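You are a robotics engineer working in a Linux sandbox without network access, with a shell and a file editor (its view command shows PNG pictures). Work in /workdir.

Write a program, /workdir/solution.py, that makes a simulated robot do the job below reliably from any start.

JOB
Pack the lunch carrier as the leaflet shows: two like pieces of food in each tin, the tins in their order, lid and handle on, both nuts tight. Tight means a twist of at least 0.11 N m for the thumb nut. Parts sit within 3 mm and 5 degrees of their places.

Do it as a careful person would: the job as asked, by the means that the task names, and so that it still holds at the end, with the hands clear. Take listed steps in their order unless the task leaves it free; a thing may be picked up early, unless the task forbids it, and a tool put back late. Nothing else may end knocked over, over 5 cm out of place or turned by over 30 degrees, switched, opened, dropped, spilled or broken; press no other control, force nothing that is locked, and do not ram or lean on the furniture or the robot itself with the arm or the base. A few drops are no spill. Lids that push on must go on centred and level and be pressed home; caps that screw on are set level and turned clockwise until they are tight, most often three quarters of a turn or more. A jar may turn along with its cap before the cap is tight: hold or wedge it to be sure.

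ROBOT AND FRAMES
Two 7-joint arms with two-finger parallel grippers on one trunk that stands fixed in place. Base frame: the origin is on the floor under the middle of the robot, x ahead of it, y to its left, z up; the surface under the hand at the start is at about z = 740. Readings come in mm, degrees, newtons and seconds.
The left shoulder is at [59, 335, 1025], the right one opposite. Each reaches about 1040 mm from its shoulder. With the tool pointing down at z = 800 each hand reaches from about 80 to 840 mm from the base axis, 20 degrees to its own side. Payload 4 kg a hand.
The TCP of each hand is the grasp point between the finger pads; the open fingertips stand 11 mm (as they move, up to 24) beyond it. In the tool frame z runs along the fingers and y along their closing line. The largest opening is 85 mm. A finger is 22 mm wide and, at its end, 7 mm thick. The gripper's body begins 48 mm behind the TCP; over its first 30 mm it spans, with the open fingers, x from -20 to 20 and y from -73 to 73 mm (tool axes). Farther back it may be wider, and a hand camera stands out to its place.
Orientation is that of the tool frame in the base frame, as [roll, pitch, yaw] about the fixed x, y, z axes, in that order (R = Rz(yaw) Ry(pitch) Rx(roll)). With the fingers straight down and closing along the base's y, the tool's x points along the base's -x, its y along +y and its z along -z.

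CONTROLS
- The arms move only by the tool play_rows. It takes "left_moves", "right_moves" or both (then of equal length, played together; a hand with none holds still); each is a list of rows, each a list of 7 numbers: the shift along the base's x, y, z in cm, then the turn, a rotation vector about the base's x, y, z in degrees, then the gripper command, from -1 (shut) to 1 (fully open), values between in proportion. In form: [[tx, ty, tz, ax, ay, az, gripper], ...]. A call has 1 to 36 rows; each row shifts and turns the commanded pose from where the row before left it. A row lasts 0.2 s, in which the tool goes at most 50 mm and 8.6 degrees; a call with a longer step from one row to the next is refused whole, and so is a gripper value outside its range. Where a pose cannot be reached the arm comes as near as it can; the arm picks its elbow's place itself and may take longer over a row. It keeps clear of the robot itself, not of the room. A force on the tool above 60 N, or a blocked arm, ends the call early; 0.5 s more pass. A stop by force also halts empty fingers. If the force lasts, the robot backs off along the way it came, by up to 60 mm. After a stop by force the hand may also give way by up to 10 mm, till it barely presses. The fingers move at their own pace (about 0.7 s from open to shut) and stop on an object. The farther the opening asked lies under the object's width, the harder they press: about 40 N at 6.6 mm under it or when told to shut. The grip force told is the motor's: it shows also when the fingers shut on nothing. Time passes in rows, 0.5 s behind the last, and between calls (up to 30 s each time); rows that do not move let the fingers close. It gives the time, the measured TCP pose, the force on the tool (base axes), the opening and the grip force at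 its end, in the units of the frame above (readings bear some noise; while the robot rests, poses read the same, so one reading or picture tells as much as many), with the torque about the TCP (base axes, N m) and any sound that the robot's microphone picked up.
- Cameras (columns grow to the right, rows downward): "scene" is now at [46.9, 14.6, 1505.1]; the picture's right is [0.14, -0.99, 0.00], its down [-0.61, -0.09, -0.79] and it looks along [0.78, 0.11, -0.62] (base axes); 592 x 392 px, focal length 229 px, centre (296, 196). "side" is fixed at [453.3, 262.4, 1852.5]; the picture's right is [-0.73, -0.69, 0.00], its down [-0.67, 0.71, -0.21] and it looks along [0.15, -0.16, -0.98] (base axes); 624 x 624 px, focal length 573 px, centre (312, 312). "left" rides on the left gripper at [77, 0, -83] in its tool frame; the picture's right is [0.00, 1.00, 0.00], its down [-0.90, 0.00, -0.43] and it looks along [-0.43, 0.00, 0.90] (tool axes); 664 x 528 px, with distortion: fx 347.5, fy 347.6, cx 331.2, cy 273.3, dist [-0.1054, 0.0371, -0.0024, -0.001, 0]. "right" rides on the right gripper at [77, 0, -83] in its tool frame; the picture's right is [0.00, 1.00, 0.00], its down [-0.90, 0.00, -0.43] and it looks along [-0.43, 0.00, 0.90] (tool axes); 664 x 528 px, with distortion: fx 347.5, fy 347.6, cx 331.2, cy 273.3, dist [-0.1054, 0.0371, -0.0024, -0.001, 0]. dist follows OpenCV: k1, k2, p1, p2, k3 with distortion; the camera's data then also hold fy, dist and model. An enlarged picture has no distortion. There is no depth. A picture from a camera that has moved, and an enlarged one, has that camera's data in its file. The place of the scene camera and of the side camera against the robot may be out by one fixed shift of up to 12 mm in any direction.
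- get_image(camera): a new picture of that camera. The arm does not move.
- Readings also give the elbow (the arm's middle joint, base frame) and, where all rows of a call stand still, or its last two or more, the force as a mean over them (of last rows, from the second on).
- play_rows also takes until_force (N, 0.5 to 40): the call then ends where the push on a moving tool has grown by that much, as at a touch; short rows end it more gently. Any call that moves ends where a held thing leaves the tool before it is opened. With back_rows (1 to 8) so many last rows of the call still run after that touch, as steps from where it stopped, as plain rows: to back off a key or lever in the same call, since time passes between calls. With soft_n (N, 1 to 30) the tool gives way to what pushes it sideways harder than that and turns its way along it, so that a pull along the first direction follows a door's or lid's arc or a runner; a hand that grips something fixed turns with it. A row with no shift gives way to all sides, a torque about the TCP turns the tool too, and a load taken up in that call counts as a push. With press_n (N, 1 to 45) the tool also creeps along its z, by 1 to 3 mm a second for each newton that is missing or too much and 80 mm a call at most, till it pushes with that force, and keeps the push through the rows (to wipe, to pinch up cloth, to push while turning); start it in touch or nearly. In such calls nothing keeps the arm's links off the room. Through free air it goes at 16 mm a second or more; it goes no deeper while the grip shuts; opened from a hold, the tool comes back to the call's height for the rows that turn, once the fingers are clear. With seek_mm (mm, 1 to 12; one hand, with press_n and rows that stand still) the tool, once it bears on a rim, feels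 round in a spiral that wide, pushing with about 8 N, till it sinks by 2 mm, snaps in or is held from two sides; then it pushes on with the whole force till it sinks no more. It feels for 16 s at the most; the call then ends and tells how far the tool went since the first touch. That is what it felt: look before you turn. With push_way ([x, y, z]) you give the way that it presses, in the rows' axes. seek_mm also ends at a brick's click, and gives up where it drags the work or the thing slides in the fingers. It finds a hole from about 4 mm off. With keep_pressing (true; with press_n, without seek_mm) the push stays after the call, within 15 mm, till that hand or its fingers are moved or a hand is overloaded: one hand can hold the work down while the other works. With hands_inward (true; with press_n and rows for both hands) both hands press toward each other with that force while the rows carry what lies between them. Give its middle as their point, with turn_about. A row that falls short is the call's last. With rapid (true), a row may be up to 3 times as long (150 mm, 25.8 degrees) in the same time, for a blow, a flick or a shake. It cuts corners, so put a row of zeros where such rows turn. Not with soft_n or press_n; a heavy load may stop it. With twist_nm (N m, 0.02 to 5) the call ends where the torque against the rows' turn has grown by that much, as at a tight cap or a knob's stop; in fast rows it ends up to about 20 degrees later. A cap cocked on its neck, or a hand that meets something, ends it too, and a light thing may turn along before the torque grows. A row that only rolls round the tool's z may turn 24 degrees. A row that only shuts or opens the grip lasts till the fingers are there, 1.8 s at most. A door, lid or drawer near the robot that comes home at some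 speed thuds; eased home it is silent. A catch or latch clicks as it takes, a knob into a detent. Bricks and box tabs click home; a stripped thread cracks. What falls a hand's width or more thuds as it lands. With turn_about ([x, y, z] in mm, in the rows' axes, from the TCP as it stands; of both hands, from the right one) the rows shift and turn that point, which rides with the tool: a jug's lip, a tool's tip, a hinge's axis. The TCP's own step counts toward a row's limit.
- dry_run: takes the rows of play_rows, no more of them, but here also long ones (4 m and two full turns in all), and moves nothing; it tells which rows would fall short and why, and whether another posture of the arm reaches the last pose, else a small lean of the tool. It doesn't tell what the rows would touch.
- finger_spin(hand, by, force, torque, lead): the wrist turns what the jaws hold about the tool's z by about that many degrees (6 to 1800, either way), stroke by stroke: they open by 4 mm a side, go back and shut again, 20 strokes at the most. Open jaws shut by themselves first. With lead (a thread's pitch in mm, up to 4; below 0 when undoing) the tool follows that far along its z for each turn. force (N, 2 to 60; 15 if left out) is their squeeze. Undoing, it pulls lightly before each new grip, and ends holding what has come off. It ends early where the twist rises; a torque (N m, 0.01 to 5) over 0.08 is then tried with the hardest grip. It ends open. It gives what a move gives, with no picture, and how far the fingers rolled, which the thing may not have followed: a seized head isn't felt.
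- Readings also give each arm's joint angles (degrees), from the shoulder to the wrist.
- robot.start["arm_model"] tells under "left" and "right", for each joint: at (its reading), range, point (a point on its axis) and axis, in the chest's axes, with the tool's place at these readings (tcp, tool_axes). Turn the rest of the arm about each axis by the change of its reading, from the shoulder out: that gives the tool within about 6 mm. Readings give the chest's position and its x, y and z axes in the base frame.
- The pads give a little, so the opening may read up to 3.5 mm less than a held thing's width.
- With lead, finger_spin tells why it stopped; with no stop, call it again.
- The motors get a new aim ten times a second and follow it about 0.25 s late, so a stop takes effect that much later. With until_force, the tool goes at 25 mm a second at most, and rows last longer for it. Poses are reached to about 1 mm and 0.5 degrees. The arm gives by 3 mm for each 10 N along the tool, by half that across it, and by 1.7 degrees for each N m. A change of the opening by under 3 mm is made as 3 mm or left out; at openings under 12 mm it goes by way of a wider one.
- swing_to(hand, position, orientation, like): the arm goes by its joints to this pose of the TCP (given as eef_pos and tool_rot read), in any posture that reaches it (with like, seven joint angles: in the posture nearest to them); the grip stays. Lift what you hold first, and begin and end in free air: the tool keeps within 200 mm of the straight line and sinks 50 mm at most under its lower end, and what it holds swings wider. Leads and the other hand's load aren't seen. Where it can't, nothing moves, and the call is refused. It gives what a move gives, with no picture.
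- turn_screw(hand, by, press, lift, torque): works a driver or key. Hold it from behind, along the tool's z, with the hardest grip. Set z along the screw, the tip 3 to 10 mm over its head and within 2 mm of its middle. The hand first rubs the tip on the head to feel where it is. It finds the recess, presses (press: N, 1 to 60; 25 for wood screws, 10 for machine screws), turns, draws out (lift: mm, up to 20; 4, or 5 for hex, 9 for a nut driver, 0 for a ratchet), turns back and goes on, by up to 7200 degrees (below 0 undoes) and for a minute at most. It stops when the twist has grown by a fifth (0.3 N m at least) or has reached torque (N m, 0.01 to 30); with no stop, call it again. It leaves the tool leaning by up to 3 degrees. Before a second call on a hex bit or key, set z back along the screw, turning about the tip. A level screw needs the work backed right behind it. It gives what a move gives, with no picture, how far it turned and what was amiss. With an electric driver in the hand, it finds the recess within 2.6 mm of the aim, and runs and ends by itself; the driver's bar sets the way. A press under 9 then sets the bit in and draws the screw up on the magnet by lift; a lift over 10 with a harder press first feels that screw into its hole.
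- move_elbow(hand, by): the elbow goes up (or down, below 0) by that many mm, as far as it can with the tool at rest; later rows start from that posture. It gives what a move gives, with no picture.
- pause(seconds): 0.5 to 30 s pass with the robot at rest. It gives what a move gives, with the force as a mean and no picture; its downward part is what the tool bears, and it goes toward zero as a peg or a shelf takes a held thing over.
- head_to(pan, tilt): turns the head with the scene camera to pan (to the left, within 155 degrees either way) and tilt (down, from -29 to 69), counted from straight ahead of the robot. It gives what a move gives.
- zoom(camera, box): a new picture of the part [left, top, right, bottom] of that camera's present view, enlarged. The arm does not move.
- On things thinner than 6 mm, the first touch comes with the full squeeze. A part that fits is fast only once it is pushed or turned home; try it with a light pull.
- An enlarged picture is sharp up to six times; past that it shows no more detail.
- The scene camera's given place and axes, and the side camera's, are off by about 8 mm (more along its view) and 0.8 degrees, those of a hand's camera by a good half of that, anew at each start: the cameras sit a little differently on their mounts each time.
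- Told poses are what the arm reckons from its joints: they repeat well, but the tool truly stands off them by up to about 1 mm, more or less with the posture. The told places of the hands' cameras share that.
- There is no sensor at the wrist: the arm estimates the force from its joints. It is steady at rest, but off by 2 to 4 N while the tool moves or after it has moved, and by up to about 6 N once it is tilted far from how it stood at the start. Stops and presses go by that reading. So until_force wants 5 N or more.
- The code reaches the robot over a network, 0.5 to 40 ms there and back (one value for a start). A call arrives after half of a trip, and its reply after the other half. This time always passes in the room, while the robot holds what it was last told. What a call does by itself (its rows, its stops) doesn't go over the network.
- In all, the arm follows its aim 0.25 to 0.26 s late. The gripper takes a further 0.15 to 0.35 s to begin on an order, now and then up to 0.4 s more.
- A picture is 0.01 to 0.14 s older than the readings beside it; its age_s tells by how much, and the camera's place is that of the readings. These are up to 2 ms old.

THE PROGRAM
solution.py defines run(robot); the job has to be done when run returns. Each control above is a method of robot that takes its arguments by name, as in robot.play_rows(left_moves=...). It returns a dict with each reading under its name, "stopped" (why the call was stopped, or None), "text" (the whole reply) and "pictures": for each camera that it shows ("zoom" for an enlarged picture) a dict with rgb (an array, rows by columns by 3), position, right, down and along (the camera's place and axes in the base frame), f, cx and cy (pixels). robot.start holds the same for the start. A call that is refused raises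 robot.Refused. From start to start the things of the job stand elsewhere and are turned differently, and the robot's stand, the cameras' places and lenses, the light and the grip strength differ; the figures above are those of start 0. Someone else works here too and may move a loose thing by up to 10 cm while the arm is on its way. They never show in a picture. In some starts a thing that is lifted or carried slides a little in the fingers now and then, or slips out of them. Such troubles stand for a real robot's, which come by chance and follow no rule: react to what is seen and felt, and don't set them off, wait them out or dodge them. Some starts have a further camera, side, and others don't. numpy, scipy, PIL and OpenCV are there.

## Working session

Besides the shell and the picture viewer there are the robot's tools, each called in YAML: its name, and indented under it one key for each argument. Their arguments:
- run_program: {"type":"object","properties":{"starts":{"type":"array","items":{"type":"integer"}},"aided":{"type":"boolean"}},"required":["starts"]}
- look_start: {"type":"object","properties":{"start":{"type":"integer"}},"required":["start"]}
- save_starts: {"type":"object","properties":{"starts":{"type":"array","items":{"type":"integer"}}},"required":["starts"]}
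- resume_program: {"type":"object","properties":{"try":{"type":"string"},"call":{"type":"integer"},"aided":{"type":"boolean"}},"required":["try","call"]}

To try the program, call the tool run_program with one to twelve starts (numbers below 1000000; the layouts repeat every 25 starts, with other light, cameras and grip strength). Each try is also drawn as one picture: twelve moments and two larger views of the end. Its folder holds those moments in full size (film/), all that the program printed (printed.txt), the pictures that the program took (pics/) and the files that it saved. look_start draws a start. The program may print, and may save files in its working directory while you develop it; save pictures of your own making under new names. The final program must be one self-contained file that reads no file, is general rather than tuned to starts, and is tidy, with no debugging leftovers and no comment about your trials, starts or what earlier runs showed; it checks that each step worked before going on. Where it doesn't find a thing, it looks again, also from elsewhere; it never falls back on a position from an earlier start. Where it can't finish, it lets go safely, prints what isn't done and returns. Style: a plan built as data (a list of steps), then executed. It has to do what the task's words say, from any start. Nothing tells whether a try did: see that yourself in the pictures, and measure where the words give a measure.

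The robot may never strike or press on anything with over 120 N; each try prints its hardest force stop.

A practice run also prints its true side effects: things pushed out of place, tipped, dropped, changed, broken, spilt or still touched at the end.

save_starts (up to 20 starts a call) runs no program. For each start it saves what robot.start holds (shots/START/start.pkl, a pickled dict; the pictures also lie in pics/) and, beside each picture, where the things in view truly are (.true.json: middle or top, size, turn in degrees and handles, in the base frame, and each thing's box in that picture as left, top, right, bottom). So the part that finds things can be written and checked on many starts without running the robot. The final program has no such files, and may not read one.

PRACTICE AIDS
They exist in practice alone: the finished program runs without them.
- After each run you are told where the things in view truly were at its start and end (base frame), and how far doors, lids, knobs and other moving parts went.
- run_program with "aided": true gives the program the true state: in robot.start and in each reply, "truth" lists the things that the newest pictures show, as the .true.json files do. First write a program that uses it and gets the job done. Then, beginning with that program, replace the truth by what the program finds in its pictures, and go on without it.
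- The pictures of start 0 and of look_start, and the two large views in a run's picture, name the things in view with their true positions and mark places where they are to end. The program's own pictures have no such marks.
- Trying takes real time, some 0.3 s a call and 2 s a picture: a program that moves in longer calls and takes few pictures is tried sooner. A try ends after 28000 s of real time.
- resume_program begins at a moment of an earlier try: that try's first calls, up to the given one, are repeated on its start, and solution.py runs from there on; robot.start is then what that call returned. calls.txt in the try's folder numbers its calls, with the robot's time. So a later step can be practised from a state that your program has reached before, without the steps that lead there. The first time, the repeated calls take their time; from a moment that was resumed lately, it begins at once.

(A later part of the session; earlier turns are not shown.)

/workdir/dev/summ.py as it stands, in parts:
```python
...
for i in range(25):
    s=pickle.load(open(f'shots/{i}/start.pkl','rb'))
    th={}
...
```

```bash
cd /workdir; cat > dev/base.py <<'E'
import numpy as np, cv2, pickle, time
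from scipy.spatial.transform import Rotation as Rot

def down(yaw, tilt=0.0):
    """tool pointing down; yaw 0: tool x along -x base; tilt>0 points fingers forward"""
    return Rot.from_euler('z',yaw,degrees=True)*Rot.from_euler('y',-tilt,degrees=True)*Rot.from_euler('xyz',[180,0,180],degrees=True)

class B:
    def __init__(s, robot):
        s.r=robot; s.last=robot.start; s.grip={'left':1.0,'right':1.0}
        s.cmd={h:s.pose(h) for h in ('left','right')}
        s.n=0
    def pose(s,h):
        return np.array(s.last[h+'_eef_pos'],float), Rot.from_euler('xyz',s.last[h+'_tool_rot'],degrees=True)
    def call(s,name,**k):
        o=getattr(s.r,name)(**k)
        if 'left_eef_pos' in o: s.last=o
        return o
    def move(s,h,p,R=None,grip=None,step=40,astep=8,**k):
        p0,R0=s.pose(h)
        if R is None: R=R0
        if grip is not None: s.grip[h]=grip
        d=np.array(p,float)-p0; a=(R*R0.inv()).as_rotvec(degrees=True)
        n=max(1,int(np.ceil(max(np.linalg.norm(d)/step,np.linalg.norm(a)/astep))))
        row=[*(d/n/10),*(a/n),s.grip[h]]
        rows=[list(map(float,row))]*n
        for i in range(0,n,36):
            o=s.call('play_rows',**{h+'_moves':rows[i:i+36]},**k)
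            if o['stopped']: print('stopped',o['stopped']); break
        print('move',h,np.round(p,1),'->',o[h+'_eef_pos'],o[h+'_tool_rot'],'F',o[h+'_force'],'gap',o[h+'_finger_gap'],'t',o['time_s'], list(o.get('pictures',{})))
        return o
    def save(s,name,o):
        pickle.dump(o,open(name+'.pkl','wb'))
        for c,p in o['pictures'].items():
            cv2.imwrite(f'{name}_{c}.png',p['rgb'][...,::-1])
E
cat dev/base.py > solution.py; cat >> solution.py <<'E'

def run(robot):
    b=B(robot)
    T={}
    for t in robot.start['truth']: T.setdefault(t['name'],t)
    print(robot.start['truth'])
    o=b.call('zoom',camera='scene',box=[240,135,340,210]); b.save('z_leaf',o)
    print(o['text'], {k:v for k,v in o['pictures']['zoom'].items() if k!='rgb'}, o['pictures']['zoom']['rgb'].shape, o.keys())
    # look at leaflet with the left hand
    o=b.move('left',[700,150,1000],down(0,45)); print(o['text'])
    o=b.call('get_image',camera='left'); b.save('leaf1',o)
    o=b.move('left',[780,120,980],down(0,40))
    o=b.call('get_image',camera='left'); b.save('leaf2',o)
    for i,(x,y) in enumerate([(0,0),(332,0),(0,200),(332,200)]):
        o=b.call('zoom',camera='left',box=[x,y,x+332,y+264]); b.save(f'leaf2z{i}',o)
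E
```

```text
(no output)
```

run_program:
  starts: [0]
  aided: true

```text
start 0: the program ran to its end; ended at 4 s after 9 calls; force stops 0; side effects: none; picture: runs/003_start0/film.png
truly, at the start (base frame, mm): carrier frame middle [735.0, 100.0, 813.0], turned -90.0 degrees; green tin middle [587.0, 306.0, 760.0], turned -75.0 degrees; stuffed vine leaf middle [575.0, -245.0, 755.0], turned -10.0 degrees; stuffed vine leaf middle [645.0, -95.0, 755.0], turned 30.0 degrees; red tin middle [618.0, 531.0, 760.0], turned 19.0 degrees; kibbeh dome middle [575.0, -95.0, 757.0], turned -90.0 degrees; kibbeh dome middle [645.0, -170.0, 757.0], turned 70.0 degrees; yellow tin middle [836.0, 301.0, 760.0], turned -78.0 degrees; semolina biscuit middle [575.0, -170.0, 755.0], turned -50.0 degrees; semolina biscuit middle [645.0, -245.0, 755.0], turned 110.0 degrees; carrier lid middle [827.0, -78.0, 754.0], turned 79.0 degrees; carrier handle middle [854.0, -225.0, 771.0], turned -28.0 degrees; thumb nut middle [706.0, 338.0, 748.0], turned -123.0 degrees; thumb nut middle [619.0, 68.0, 748.0], turned -17.0 degrees; blue platter middle [610.0, -170.0, 746.0], turned -90.0 degrees
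truly, at the end (base frame, mm): carrier frame middle [735.0, 100.0, 813.0], turned -90.0 degrees; green tin middle [587.0, 306.0, 760.0], turned -75.0 degrees; stuffed vine leaf middle [575.0, -245.0, 755.0], turned -10.0 degrees; stuffed vine leaf middle [645.0, -95.0, 755.0], turned 30.0 degrees; red tin middle [618.0, 531.0, 760.0], turned 19.0 degrees; kibbeh dome middle [575.0, -95.0, 757.0], turned -90.0 degrees; kibbeh dome middle [645.0, -170.0, 757.0], turned 70.0 degrees; yellow tin middle [836.0, 301.0, 760.0], turned -78.0 degrees; semolina biscuit middle [575.0, -170.0, 755.0], turned -50.0 degrees; semolina biscuit middle [645.0, -245.0, 755.0], turned 110.0 degrees; carrier lid middle [827.0, -78.0, 754.0], turned 79.0 degrees; carrier handle middle [854.0, -225.0, 771.0], turned -28.0 degrees; thumb nut middle [706.0, 338.0, 748.0], turned -123.0 degrees; thumb nut middle [619.0, 68.0, 748.0], turned -17.0 degrees; carrier leaflet middle [1056.0, 184.0, 873.0], turned -91.0 degrees; blue platter middle [610.0, -170.0, 746.0], turned -90.0 degrees
6.0, 301.0, 760.0], 'size': [169.0, 121.0, 40.0], 'yaw': -78.0, 'tilt': 0, 'foot_top_z': [740.0, 780.0]}, {'name': 'semolina biscuit', 'centre': [575.0, -170.0, 755.0], 'size': [43.0, 43.0, 22.0], 'yaw': -50.0, 'tilt': 0, 'foot_top_z': [744.0, 766.0]}, {'name': 'semolina biscuit', 'centre': [645.0, -245.0, 755.0], 'size': [43.0, 43.0, 22.0], 'yaw': 110.0, 'tilt': 0, 'foot_top_z': [744.0, 766.0]}, {'name': 'carrier lid', 'centre': [827.0, -78.0, 754.0], 'size': [120.0, 120.0, 29.0], 'yaw': 79.0, 'tilt': 0, 'foot_top_z': [740.0, 769.0]}, {'name': 'carrier handle', 'centre': [854.0, -225.0, 771.0], 'size': [175.0, 30.0, 62.0], 'yaw': -28.0, 'tilt': 0, 'foot_top_z': [740.0, 802.0]}, {'name': 'thumb nut', 'centre':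 [706.0, 338.0, 748.0], 'size': [25.0, 25.0, 16.0], 'yaw': -123.0, 'tilt': 0, 'foot_top_z': [740.0, 756.0]}, {'name': 'thumb nut', 'centre': [619.0, 68.0, 748.0], 'size': [25.0, 25.0, 16.0], 'yaw': -17.0, 'tilt': 0, 'foot_top_z': [740.0, 756.0]}, {'name': 'blue platter', 'centre': [610.0, -170.0, 746.0], 'size': [250.0, 160.0, 12.0], 'yaw': -90.0, 'tilt': 0, 'foot_top_z': [740.0, 752.0]}]
5.23 times; it has an f, cx and cy of its own {'position': array([  46.9,   14.6, 1505.1]), 'right': array([ 0.1403, -0.9901,  0.    ]), 'down': array([-0.6109, -0.0866, -0.7869]), 'along': array([ 0.7791,  0.1104, -0.617 ]), 'f': 1194.7, 'cx': 327.4, 'cy': 318.8, 'age_s': 0.094} (392, 592, 3) dict_keys(['stopped', 'text', '5.23 times; it has an f, cx and cy of its own', 'truth', 'pictures'])
move left [ 700  150 1000] -> [699.2, 149.5, 999.3] [-179.7, 44.7, -179.9] F [0.6, 0.8, -0.6] gap 85.0 t 1.9 []
time_s: 1.9
left_eef_pos: [699.2, 149.5, 999.3]
left_tool_rot: [-179.7, 44.7, -179.9]
left_force: [0.6, 0.8, -0.6]
left_torque: [-0.45, -0.01, -0.07]
left_finger_gap: 85.0
left_finger_force: 0.1
left_joint angles: [19.7, 28.3, -4.6, 95.9, 54.5, 22.1, 111.7]
left_elbow: [249.0, 268.0, 1396.0]
right_eef_pos: [494.8, -224.7, 1047.2]
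right_tool_rot: [179.9, 0.1, 180.0]
right_force: [-0.4, 0.3, 0.8]
right_torque: [-0.05, 0.08, -0.05]
right_finger_gap: 85.0
right_finger_force: 0.1
right_joint angles: [-22.1, 29.7, -58.5, 81.2, 25.1, 82.8, 143.9]
right_elbow: [246.0, -414.0, 1392.9]
left joints allow a turn about the tool's z of: [70.0, -360.0]
chest position: [0.1, 0.1, 1024.9]
chest axes: [[1.0, 0.0, 0.0], [0.0, 1.0, 0.0], [0.0, 0.0, 1.0]]
head pan, tilt: [8.1, 38.1]
move left [780 120 980] -> [780.1, 121.0, 981.2] [-179.9, 40.3, -179.6] F [1.3, 1.4, 0.8] gap 85.0 t 3.9 []
```

```bash
cd /workdir; ls -R runs/003_start0; cat runs/003_start0/calls.txt
```

```text
runs/003_start0:
calls.txt
film
film.png
leaf1.pkl
leaf1_left.png
leaf2.pkl
leaf2_left.png
leaf2z0.pkl
leaf2z0_zoom.png
leaf2z1.pkl
leaf2z1_zoom.png
leaf2z2.pkl
leaf2z2_zoom.png
leaf2z3.pkl
leaf2z3_zoom.png
pics
printed.txt
solution.py
z_leaf.pkl
z_leaf_zoom.png

runs/003_start0/film:
00_0s.png
01_0s.png
02_0s.png
03_0s.png
04_0s.png
05_0s.png
06_4s.png
07_4s.png
08_4s.png
09_4s.png
10_4s.png
11_4s.png

runs/003_start0/pics:
000_left.json
000_left.png
000_right.json
000_right.png
000_scene.json
000_scene.png
000_side.json
000_side.png
001_zoom.json
001_zoom.png
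003_left.json
003_left.png
005_left.json
005_left.png
006_zoom.json
006_zoom.png
007_zoom.json
007_zoom.png
008_zoom.json
008_zoom.png
009_zoom.json
009_zoom.png
1 0.1 s zoom
2 1.9 s play_rows
3 1.9 s get_image
4 3.9 s play_rows
5 3.9 s get_image
6 3.9 s zoom
7 4.0 s zoom
8 4.0 s zoom
9 4.0 s zoom
```

View /workdir/runs/003_start0/z_leaf_zoom.png

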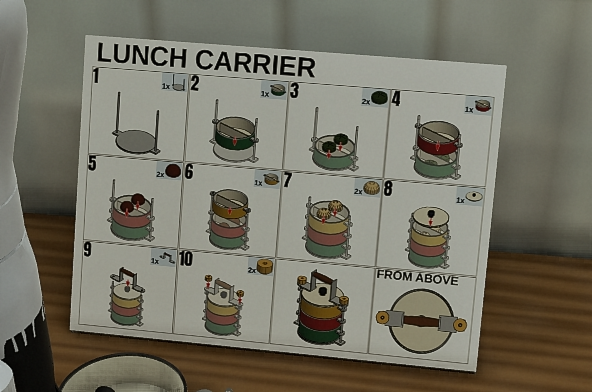

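View /workdir/runs/003_start0/leaf2_left.png

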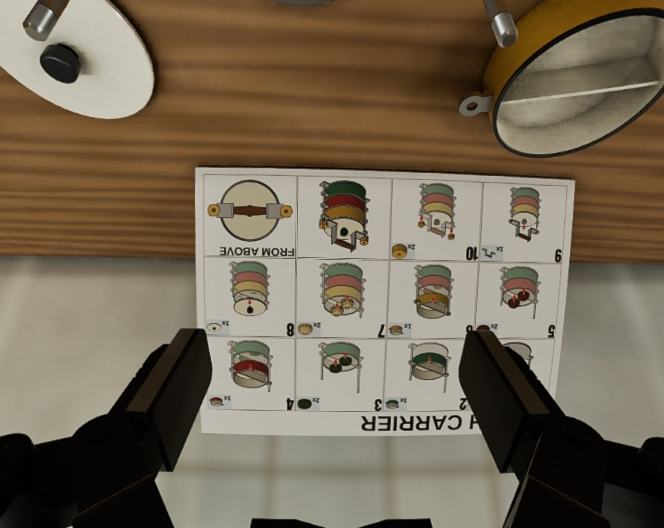

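View /workdir/runs/003_start0/film.png

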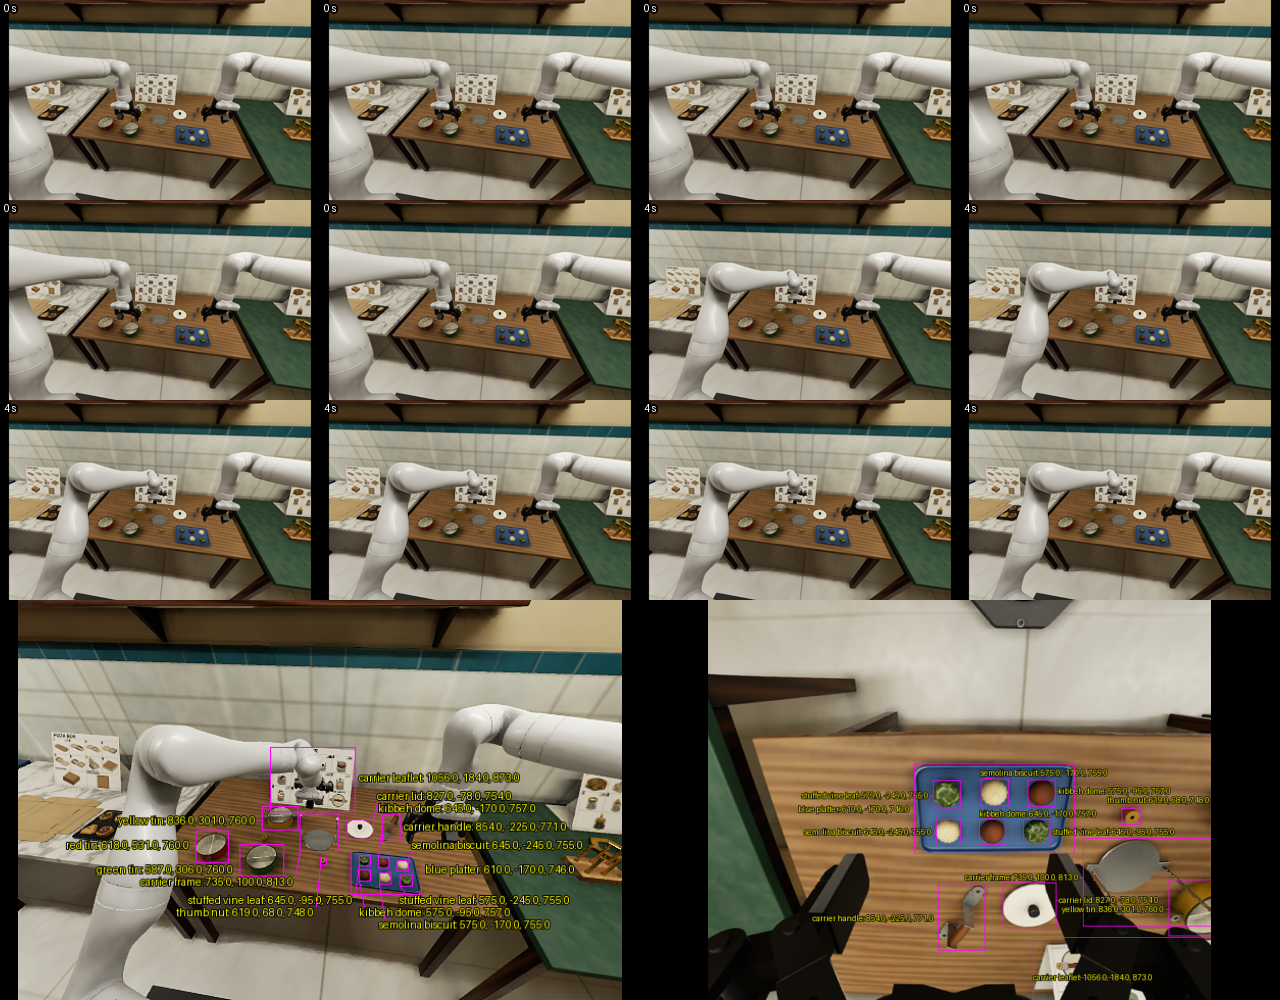

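```bash
cd /workdir; python3 - <<'E'
import pickle, numpy as np, cv2
for i in range(4):
    o=pickle.load(open(f'runs/003_start0/leaf2z{i}.pkl','rb'))
    p=o['pictures']['zoom']; print({k:v for k,v in p.items() if k!='rgb'},p['rgb'].shape)
ims=[]
for i in range(25):
    s=pickle.load(open(f'shots/{i}/start.pkl','rb'))
    p=s['pictures']['scene']
    import json
    F=[t for t in json.load(open(f'shots/{i}/pics/000_scene.true.json'))['things'] if t['name'] in('carrier leaflet',)]
    X=np.array(F[0]['centre']) if F else np.array([1040,230,873.])
    d=X-p['position']; u=p['cx']+p['f']*d@p['right']/(d@p['along']); v=p['cy']+p['f']*d@p['down']/(d@p['along'])
    u=int(u);v=int(v)
    im=p['rgb'][max(v-55,0):max(v-55,0)+110,u-70:u+70,::-1]
    im=cv2.resize(im,None,fx=2.6,fy=2.6,interpolation=cv2.INTER_CUBIC)
    cv2.putText(im,str(i),(5,25),0,0.9,(0,255,255),2); ims.append(im)
cv2.imwrite('dev/leaves.png',np.vstack([np.hstack(ims[r*5:r*5+5]) for r in range(5)]))
E
```

```text
{'position': array([667.1, 120.1, 993.2]), 'right': array([-0.0059,  1.    , -0.    ]), 'down': array([0.412 , 0.0025, 0.9112]), 'along': array([ 0.9111,  0.0054, -0.412 ]), 'f': 646.0, 'cx': 661.2, 'cy': 540.2, 'age_s': 0.108} (524, 664, 3)
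{'position': array([667.1, 120.1, 993.3]), 'right': array([-0.0059,  1.    , -0.    ]), 'down': array([0.412 , 0.0025, 0.9112]), 'along': array([ 0.9112,  0.0054, -0.412 ]), 'f': 642.7, 'cx': -1.6, 'cy': 539.9, 'age_s': 0.082} (524, 664, 3)
{'position': array([667.1, 120.1, 993.3]), 'right': array([-5.9e-03,  1.0e+00, -1.0e-04]), 'down': array([0.412 , 0.0025, 0.9112]), 'along': array([ 0.9112,  0.0054, -0.412 ]), 'f': 638.0, 'cx': 659.5, 'cy': 142.4, 'age_s': 0.089} (524, 664, 3)
{'position': array([667.1, 120.1, 993.3]), 'right': array([-5.9e-03,  1.0e+00, -1.0e-04]), 'down': array([0.412 , 0.0025, 0.9112]), 'along': array([ 0.9112,  0.0054, -0.412 ]), 'f': 635.0, 'cx': 0.3, 'cy': 142.4, 'age_s': 0.105} (524, 664, 3)
```

View /workdir/dev/leaves.png

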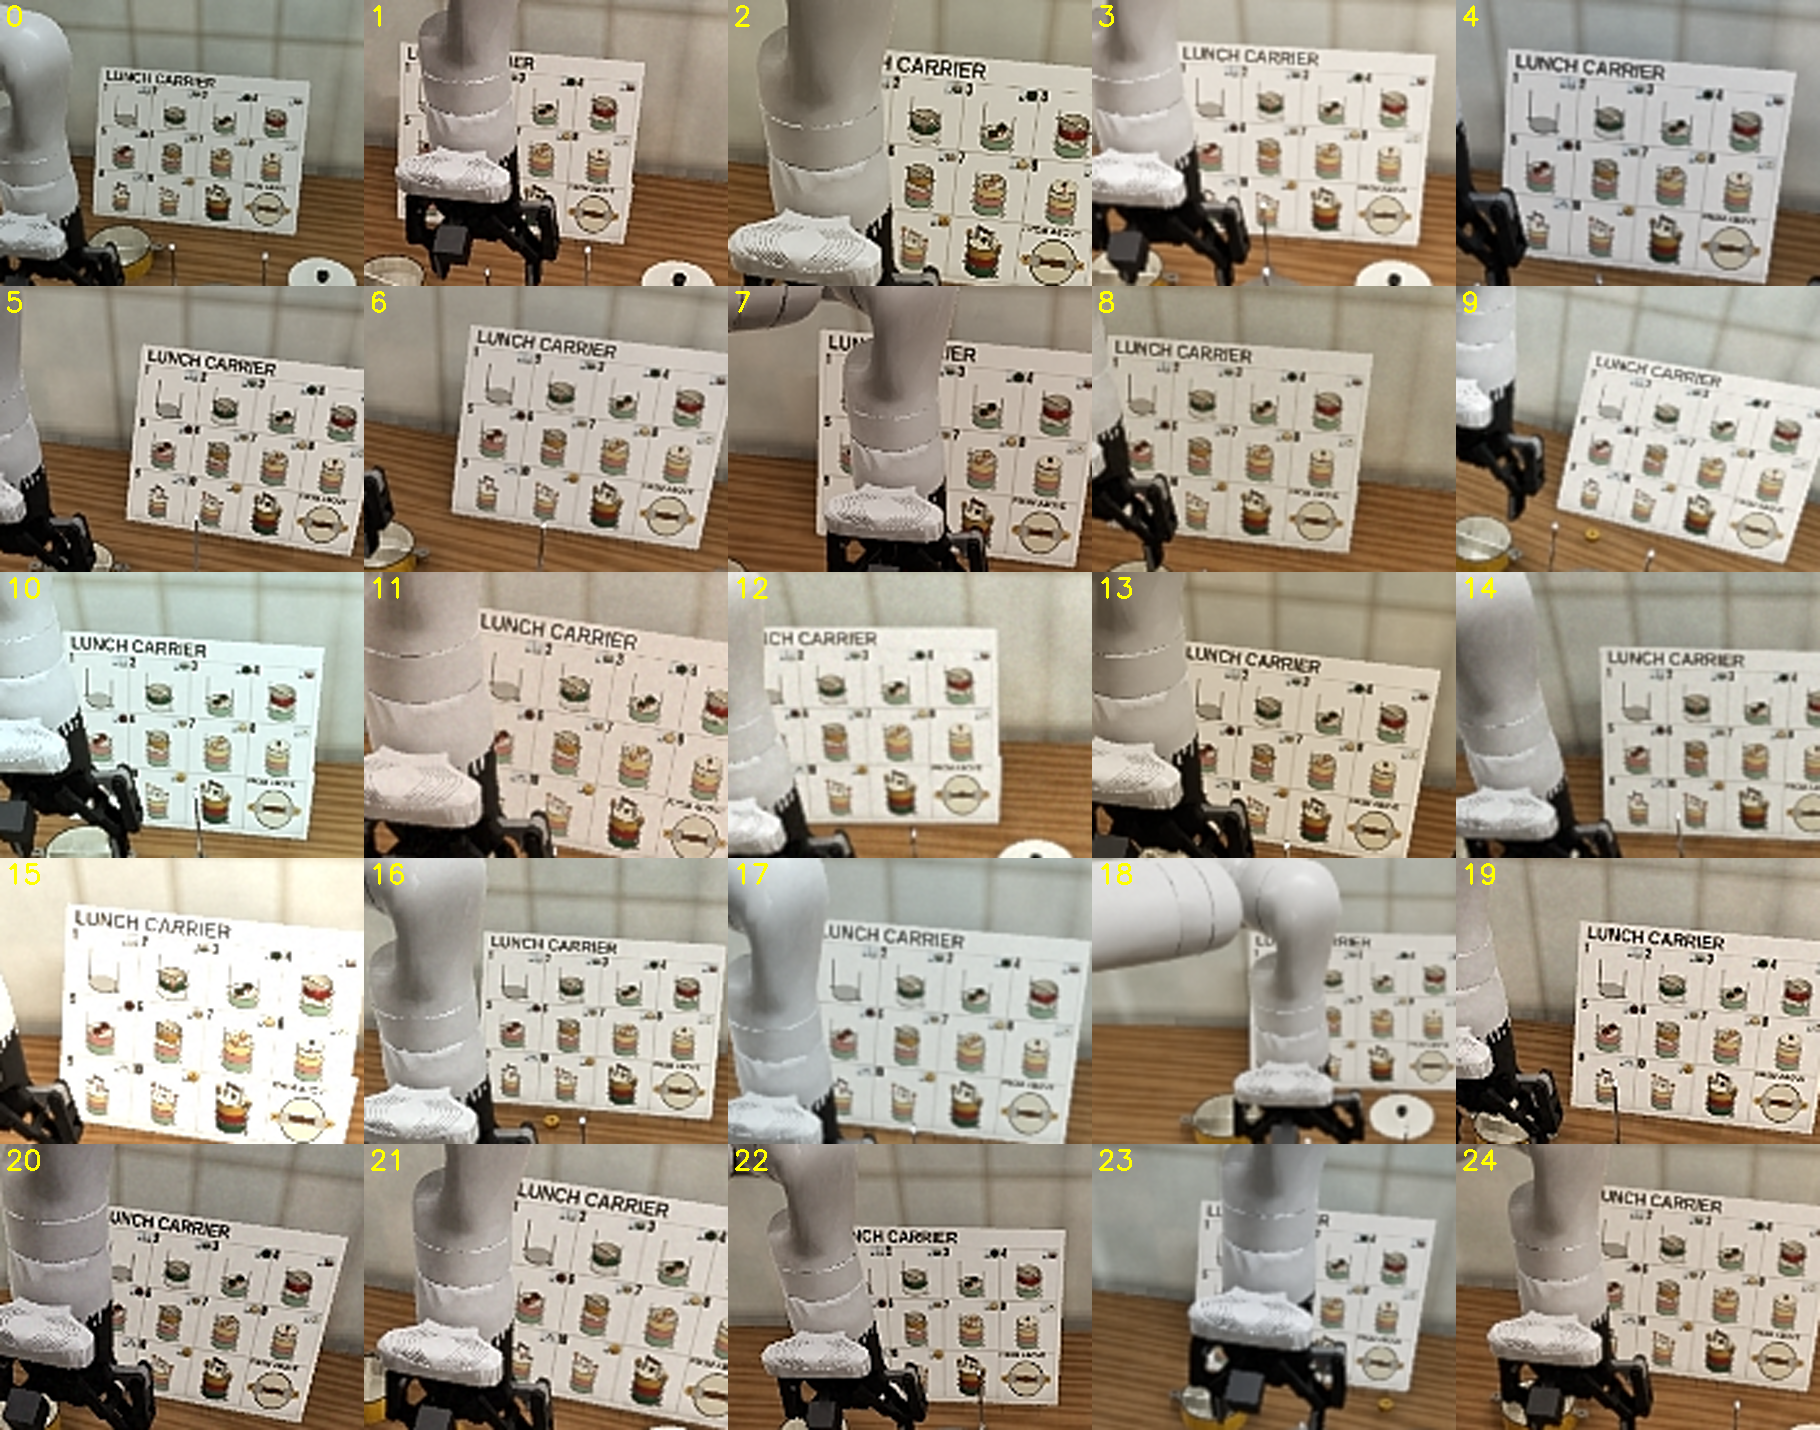

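```bash
cd /workdir; cat >> dev/base.py <<'E'
    def lookpose(s,X,dist,yaw,tilt):
        R=down(yaw,tilt); al=R.apply([-0.43,0,0.903]); c=np.array(X,float)-al*dist
        return c-R.apply([77,0,-83]),R
    def zoomat(s,h,X,size,name):
        p,R=s.pose(h); c=p+R.apply([77,0,-83]); d=R.inv().apply(np.array(X,float)-c)
        z=d@[-0.43,0,0.903]; u=331+347*d[1]/z; v=273+347*(d@[-0.903,0,-0.43])/z
        w=size*347/z/2
        o=s.call('zoom',camera=h,box=[float(max(0,u-w)),float(max(0,v-w*.8)),float(min(664,u+w)),float(min(528,v+w*.8))]); s.save(name,o)
E
cat dev/base.py > solution.py; cat >> solution.py <<'E'

def run(robot):
    b=B(robot)
    T={}
    for t in robot.start['truth']: T.setdefault(t['name'],t)
    o=b.move('left',[700,150,1000],down(0,45))
    o=b.move('left',[800,170,1000],down(0,40))
    o=b.call('get_image',camera='left'); b.save('leaf',o)
    L=np.array([1056,184,873.])
    for i,(dy,dz) in enumerate([(90,50),(-90,50),(90,-70),(-90,-70)]):
        b.zoomat('left',L+[dz*0.25,dy,dz],230,f'leaf{i}')
    b.move('left',[600,300,1000],down(0,0))
    G=np.array(T['green tin']['centre'])
    p,R=b.lookpose(G,230,0,-25); b.move('left',p,R); b.zoomat('left',G,190,'tin_top')
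    p,R=b.lookpose(G,230,15,30); b.move('left',p,R); b.zoomat('left',G,190,'tin_side')
    b.zoomat('left',G+[-19,72,0],70,'tin_ear1');b.zoomat('left',G+[19,-72,0],70,'tin_ear2')
    b.move('left',[600,300,1000],down(0,0))
    Fm=np.array(T['carrier frame']['centre'])
    p,R=b.lookpose(Fm,330,0,-25); b.move('left',p,R); b.zoomat('left',Fm,220,'frame_top')
    p,R=b.lookpose(Fm,300,0,35); b.move('left',p,R); b.zoomat('left',Fm,230,'frame_side')
    b.zoomat('left',Fm+[0,72,60],70,'rod_top');b.zoomat('left',Fm+[0,72,-60],70,'rod_foot')
    N=np.array([619,68,748.])
    p,R=b.lookpose(N,230,0,-25); b.move('left',[560,100,1000],R);b.move('left',p,R); b.zoomat('left',N,60,'nut_top')
    p,R=b.lookpose(N,230,0,25); b.move('left',p,R); b.zoomat('left',N,60,'nut_side')
    b.move('left',[500,350,1000],down(0,0))
    H=np.array(T['carrier handle']['centre'])
    p,R=b.lookpose(H,260,0,-15); b.move('right',p,R); b.zoomat('right',H,230,'handle_top')
    p,R=b.lookpose(H,260,55,30); b.move('right',p,R); b.zoomat('right',H,200,'handle_side')
    Ld=np.array(T['carrier lid']['centre'])
    p,R=b.lookpose(Ld,260,20,35); b.move('right',p,R); b.zoomat('right',Ld,150,'lid_side')
    P=np.array(T['blue platter']['centre'])
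    p,R=b.lookpose(P,260,0,30); b.move('right',p,R); b.zoomat('right',P,260,'platter_side')
    p,R=b.lookpose(P,260,0,-25); b.move('right',p,R); b.zoomat('right',P,260,'platter_top')
E
```

```text
(no output)
```

run_program:
  starts: [0]
  aided: true

```text
start 0: the program ran to its end; ended at 39 s after 37 calls; force stops 0; side effects: none; picture: runs/004_start0/film.png
truly, at the start (base frame, mm): carrier frame middle [735.0, 100.0, 813.0], turned -90.0 degrees; green tin middle [587.0, 306.0, 760.0], turned -75.0 degrees; stuffed vine leaf middle [575.0, -245.0, 755.0], turned -10.0 degrees; stuffed vine leaf middle [645.0, -95.0, 755.0], turned 30.0 degrees; red tin middle [618.0, 531.0, 760.0], turned 19.0 degrees; kibbeh dome middle [575.0, -95.0, 757.0], turned -90.0 degrees; kibbeh dome middle [645.0, -170.0, 757.0], turned 70.0 degrees; yellow tin middle [836.0, 301.0, 760.0], turned -78.0 degrees; semolina biscuit middle [575.0, -170.0, 755.0], turned -50.0 degrees; semolina biscuit middle [645.0, -245.0, 755.0], turned 110.0 degrees; carrier lid middle [827.0, -78.0, 754.0], turned 79.0 degrees; carrier handle middle [854.0, -225.0, 771.0], turned -28.0 degrees; thumb nut middle [706.0, 338.0, 748.0], turned -123.0 degrees; thumb nut middle [619.0, 68.0, 748.0], turned -17.0 degrees; blue platter middle [610.0, -170.0, 746.0], turned -90.0 degrees
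truly, at the end (base frame, mm): carrier frame middle [735.0, 100.0, 813.0], turned -90.0 degrees; green tin middle [587.0, 306.0, 760.0], turned -75.0 degrees; stuffed vine leaf middle [575.0, -245.0, 755.0], turned -10.0 degrees; stuffed vine leaf middle [645.0, -95.0, 755.0], turned 30.0 degrees; red tin middle [618.0, 531.0, 760.0], turned 19.0 degrees; kibbeh dome middle [575.0, -95.0, 757.0], turned -90.0 degrees; kibbeh dome middle [645.0, -170.0, 757.0], turned 70.0 degrees; yellow tin middle [836.0, 301.0, 760.0], turned -78.0 degrees; semolina biscuit middle [575.0, -170.0, 755.0], turned -50.0 degrees; semolina biscuit middle [645.0, -245.0, 755.0], turned 110.0 degrees; carrier lid middle [827.0, -78.0, 754.0], turned 79.0 degrees; carrier handle middle [854.0, -225.0, 771.0], turned -28.0 degrees; thumb nut middle [706.0, 338.0, 748.0], turned -123.0 degrees; thumb nut middle [619.0, 68.0, 748.0], turned -17.0 degrees; blue platter middle [610.0, -170.0, 746.0], turned -90.0 degrees
move left [ 700  150 1000] -> [699.6, 150.1, 999.1] [-179.7, 44.8, -179.6] F [1.1, 0.6, -0.4] gap 85.0 t 1.9 []
move left [ 800  170 1000] -> [800.7, 170.3, 1000.5] [-179.9, 40.3, 179.9] F [1.0, 1.0, 0.8] gap 85.0 t 3.1 []
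move left [ 600  300 1000] -> [599.5, 299.2, 1001.4] [-179.9, 0.5, 179.5] F [-0.6, 0.7, 0.0] gap 85.0 t 5.1 []
move left [619.8 306.  882.3] -> [619.6, 305.8, 880.7] [179.5, -25.6, -179.8] F [-1.0, -0.5, -1.1] gap 85.0 t 6.6 []
move left [508.5 285.  857. ] -> [508.6, 285.0, 857.8] [-179.8, 30.0, -164.9] F [0.6, 0.4, -1.3] gap 85.0 t 9.8 []
move left [ 600  300 1000] -> [600.4, 299.9, 999.1] [-179.7, 0.1, -180.0] F [0.2, 0.8, -0.5] gap 85.0 t 12.8 []
move left [ 767.   100.  1035.3] -> [666.6, 219.3, 1014.0] [-179.9, -10.0, -179.8] F [-0.4, 0.2, -1.8] gap 85.0 t 14.4 []
move left [584.6 100.  937.1] -> [584.5, 101.5, 936.7] [180.0, 35.0, -180.0] F [1.2, 0.1, -1.5] gap 85.0 t 17.1 []
move left [ 560  100 1000] -> [560.8, 99.9, 997.7] [180.0, -23.7, 179.9] F [0.0, 1.1, -3.0] gap 85.0 t 19.5 []
move left [651.8  68.  870.3] -> [581.8, 92.1, 965.3] [179.9, -23.3, 179.9] F [0.1, -0.4, 0.0] gap 85.0 t 21.1 []
move left [546.5  68.  851.8] -> [546.5, 68.8, 853.1] [-179.6, 25.0, -179.8] F [1.2, 0.6, -1.2] gap 85.0 t 23.4 []
move left [ 500  350 1000] -> [498.9, 349.0, 999.5] [-179.9, -0.1, 179.7] F [0.3, 2.4, -1.7] gap 85.0 t 25.8 []
move right [ 859.7 -225.   926.6] -> [695.3, -225.0, 979.9] [179.8, -8.1, 179.9] F [-0.5, -0.1, -1.2] gap 85.0 t 29.7 []
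move right [ 793.2 -311.9  885. ] -> [741.6, -266.6, 935.0] [175.4, 9.7, -155.1] F [-1.1, 1.7, -0.4] gap 85.0 t 31.9 []
move right [ 718.4 -117.5  858.4] -> [718.8, -117.4, 858.6] [180.0, 35.2, -159.8] F [0.7, -0.5, -0.8] gap 85.0 t 34.2 []
move right [ 504. -170.  860.] -> [504.7, -171.5, 860.7] [179.8, 30.4, 180.0] F [-1.7, 0.8, 0.5] gap 85.0 t 36.0 []
move right [ 642.6 -170.   898.3] -> [633.7, -169.2, 896.0] [179.8, -22.0, -180.0] F [-1.0, -0.6, -1.3] gap 85.0 t 38.6 []
```

```bash
cd /workdir; cat > dev/mont.py <<'E'
import sys, cv2, numpy as np, os
out=sys.argv[1]; cols=int(sys.argv[2]); fs=sys.argv[3:]
W,H=(664,528) if cols<=3 else (int(1992/cols),int(1992/cols*528/664))
ims=[]
for f in fs:
    rot=f.endswith('@'); f=f.rstrip('@')
    im=cv2.imread(f)
    if rot: im=im[::-1,::-1]
    k=min(W/im.shape[1],H/im.shape[0]); im=cv2.resize(im,None,fx=k,fy=k,interpolation=cv2.INTER_AREA)
    c=np.zeros((H,W,3),np.uint8); c[:im.shape[0],:im.shape[1]]=im[:H,:W]
    cv2.putText(c,os.path.basename(f)[:-4],(4,16),0,0.55,(0,255,255),2); ims.append(c)
while len(ims)%cols: ims.append(np.zeros((H,W,3),np.uint8))
cv2.imwrite(out,np.vstack([np.hstack(ims[i:i+cols]) for i in range(0,len(ims),cols)]))
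E
cd runs/004_start0; python3 ../../dev/mont.py ../../dev/m1.png 2 leaf{0,1,2,3}_zoom.png@;  python3 ../../dev/mont.py ../../dev/m2.png 3 tin_top_zoom.png tin_side_zoom.png@ tin_ear{1,2}_zoom.png@ frame_top_zoom.png frame_side_zoom.png@ rod_{top,foot}_zoom.png@ nut_side_zoom.png@; python3 ../../dev/mont.py ../../dev/m3.png 3 nut_top_zoom.png handle_{top,side}_zoom.png@ lid_side_zoom.png@ platter_{side,top}_zoom.png@
```

```text
(no output)
```

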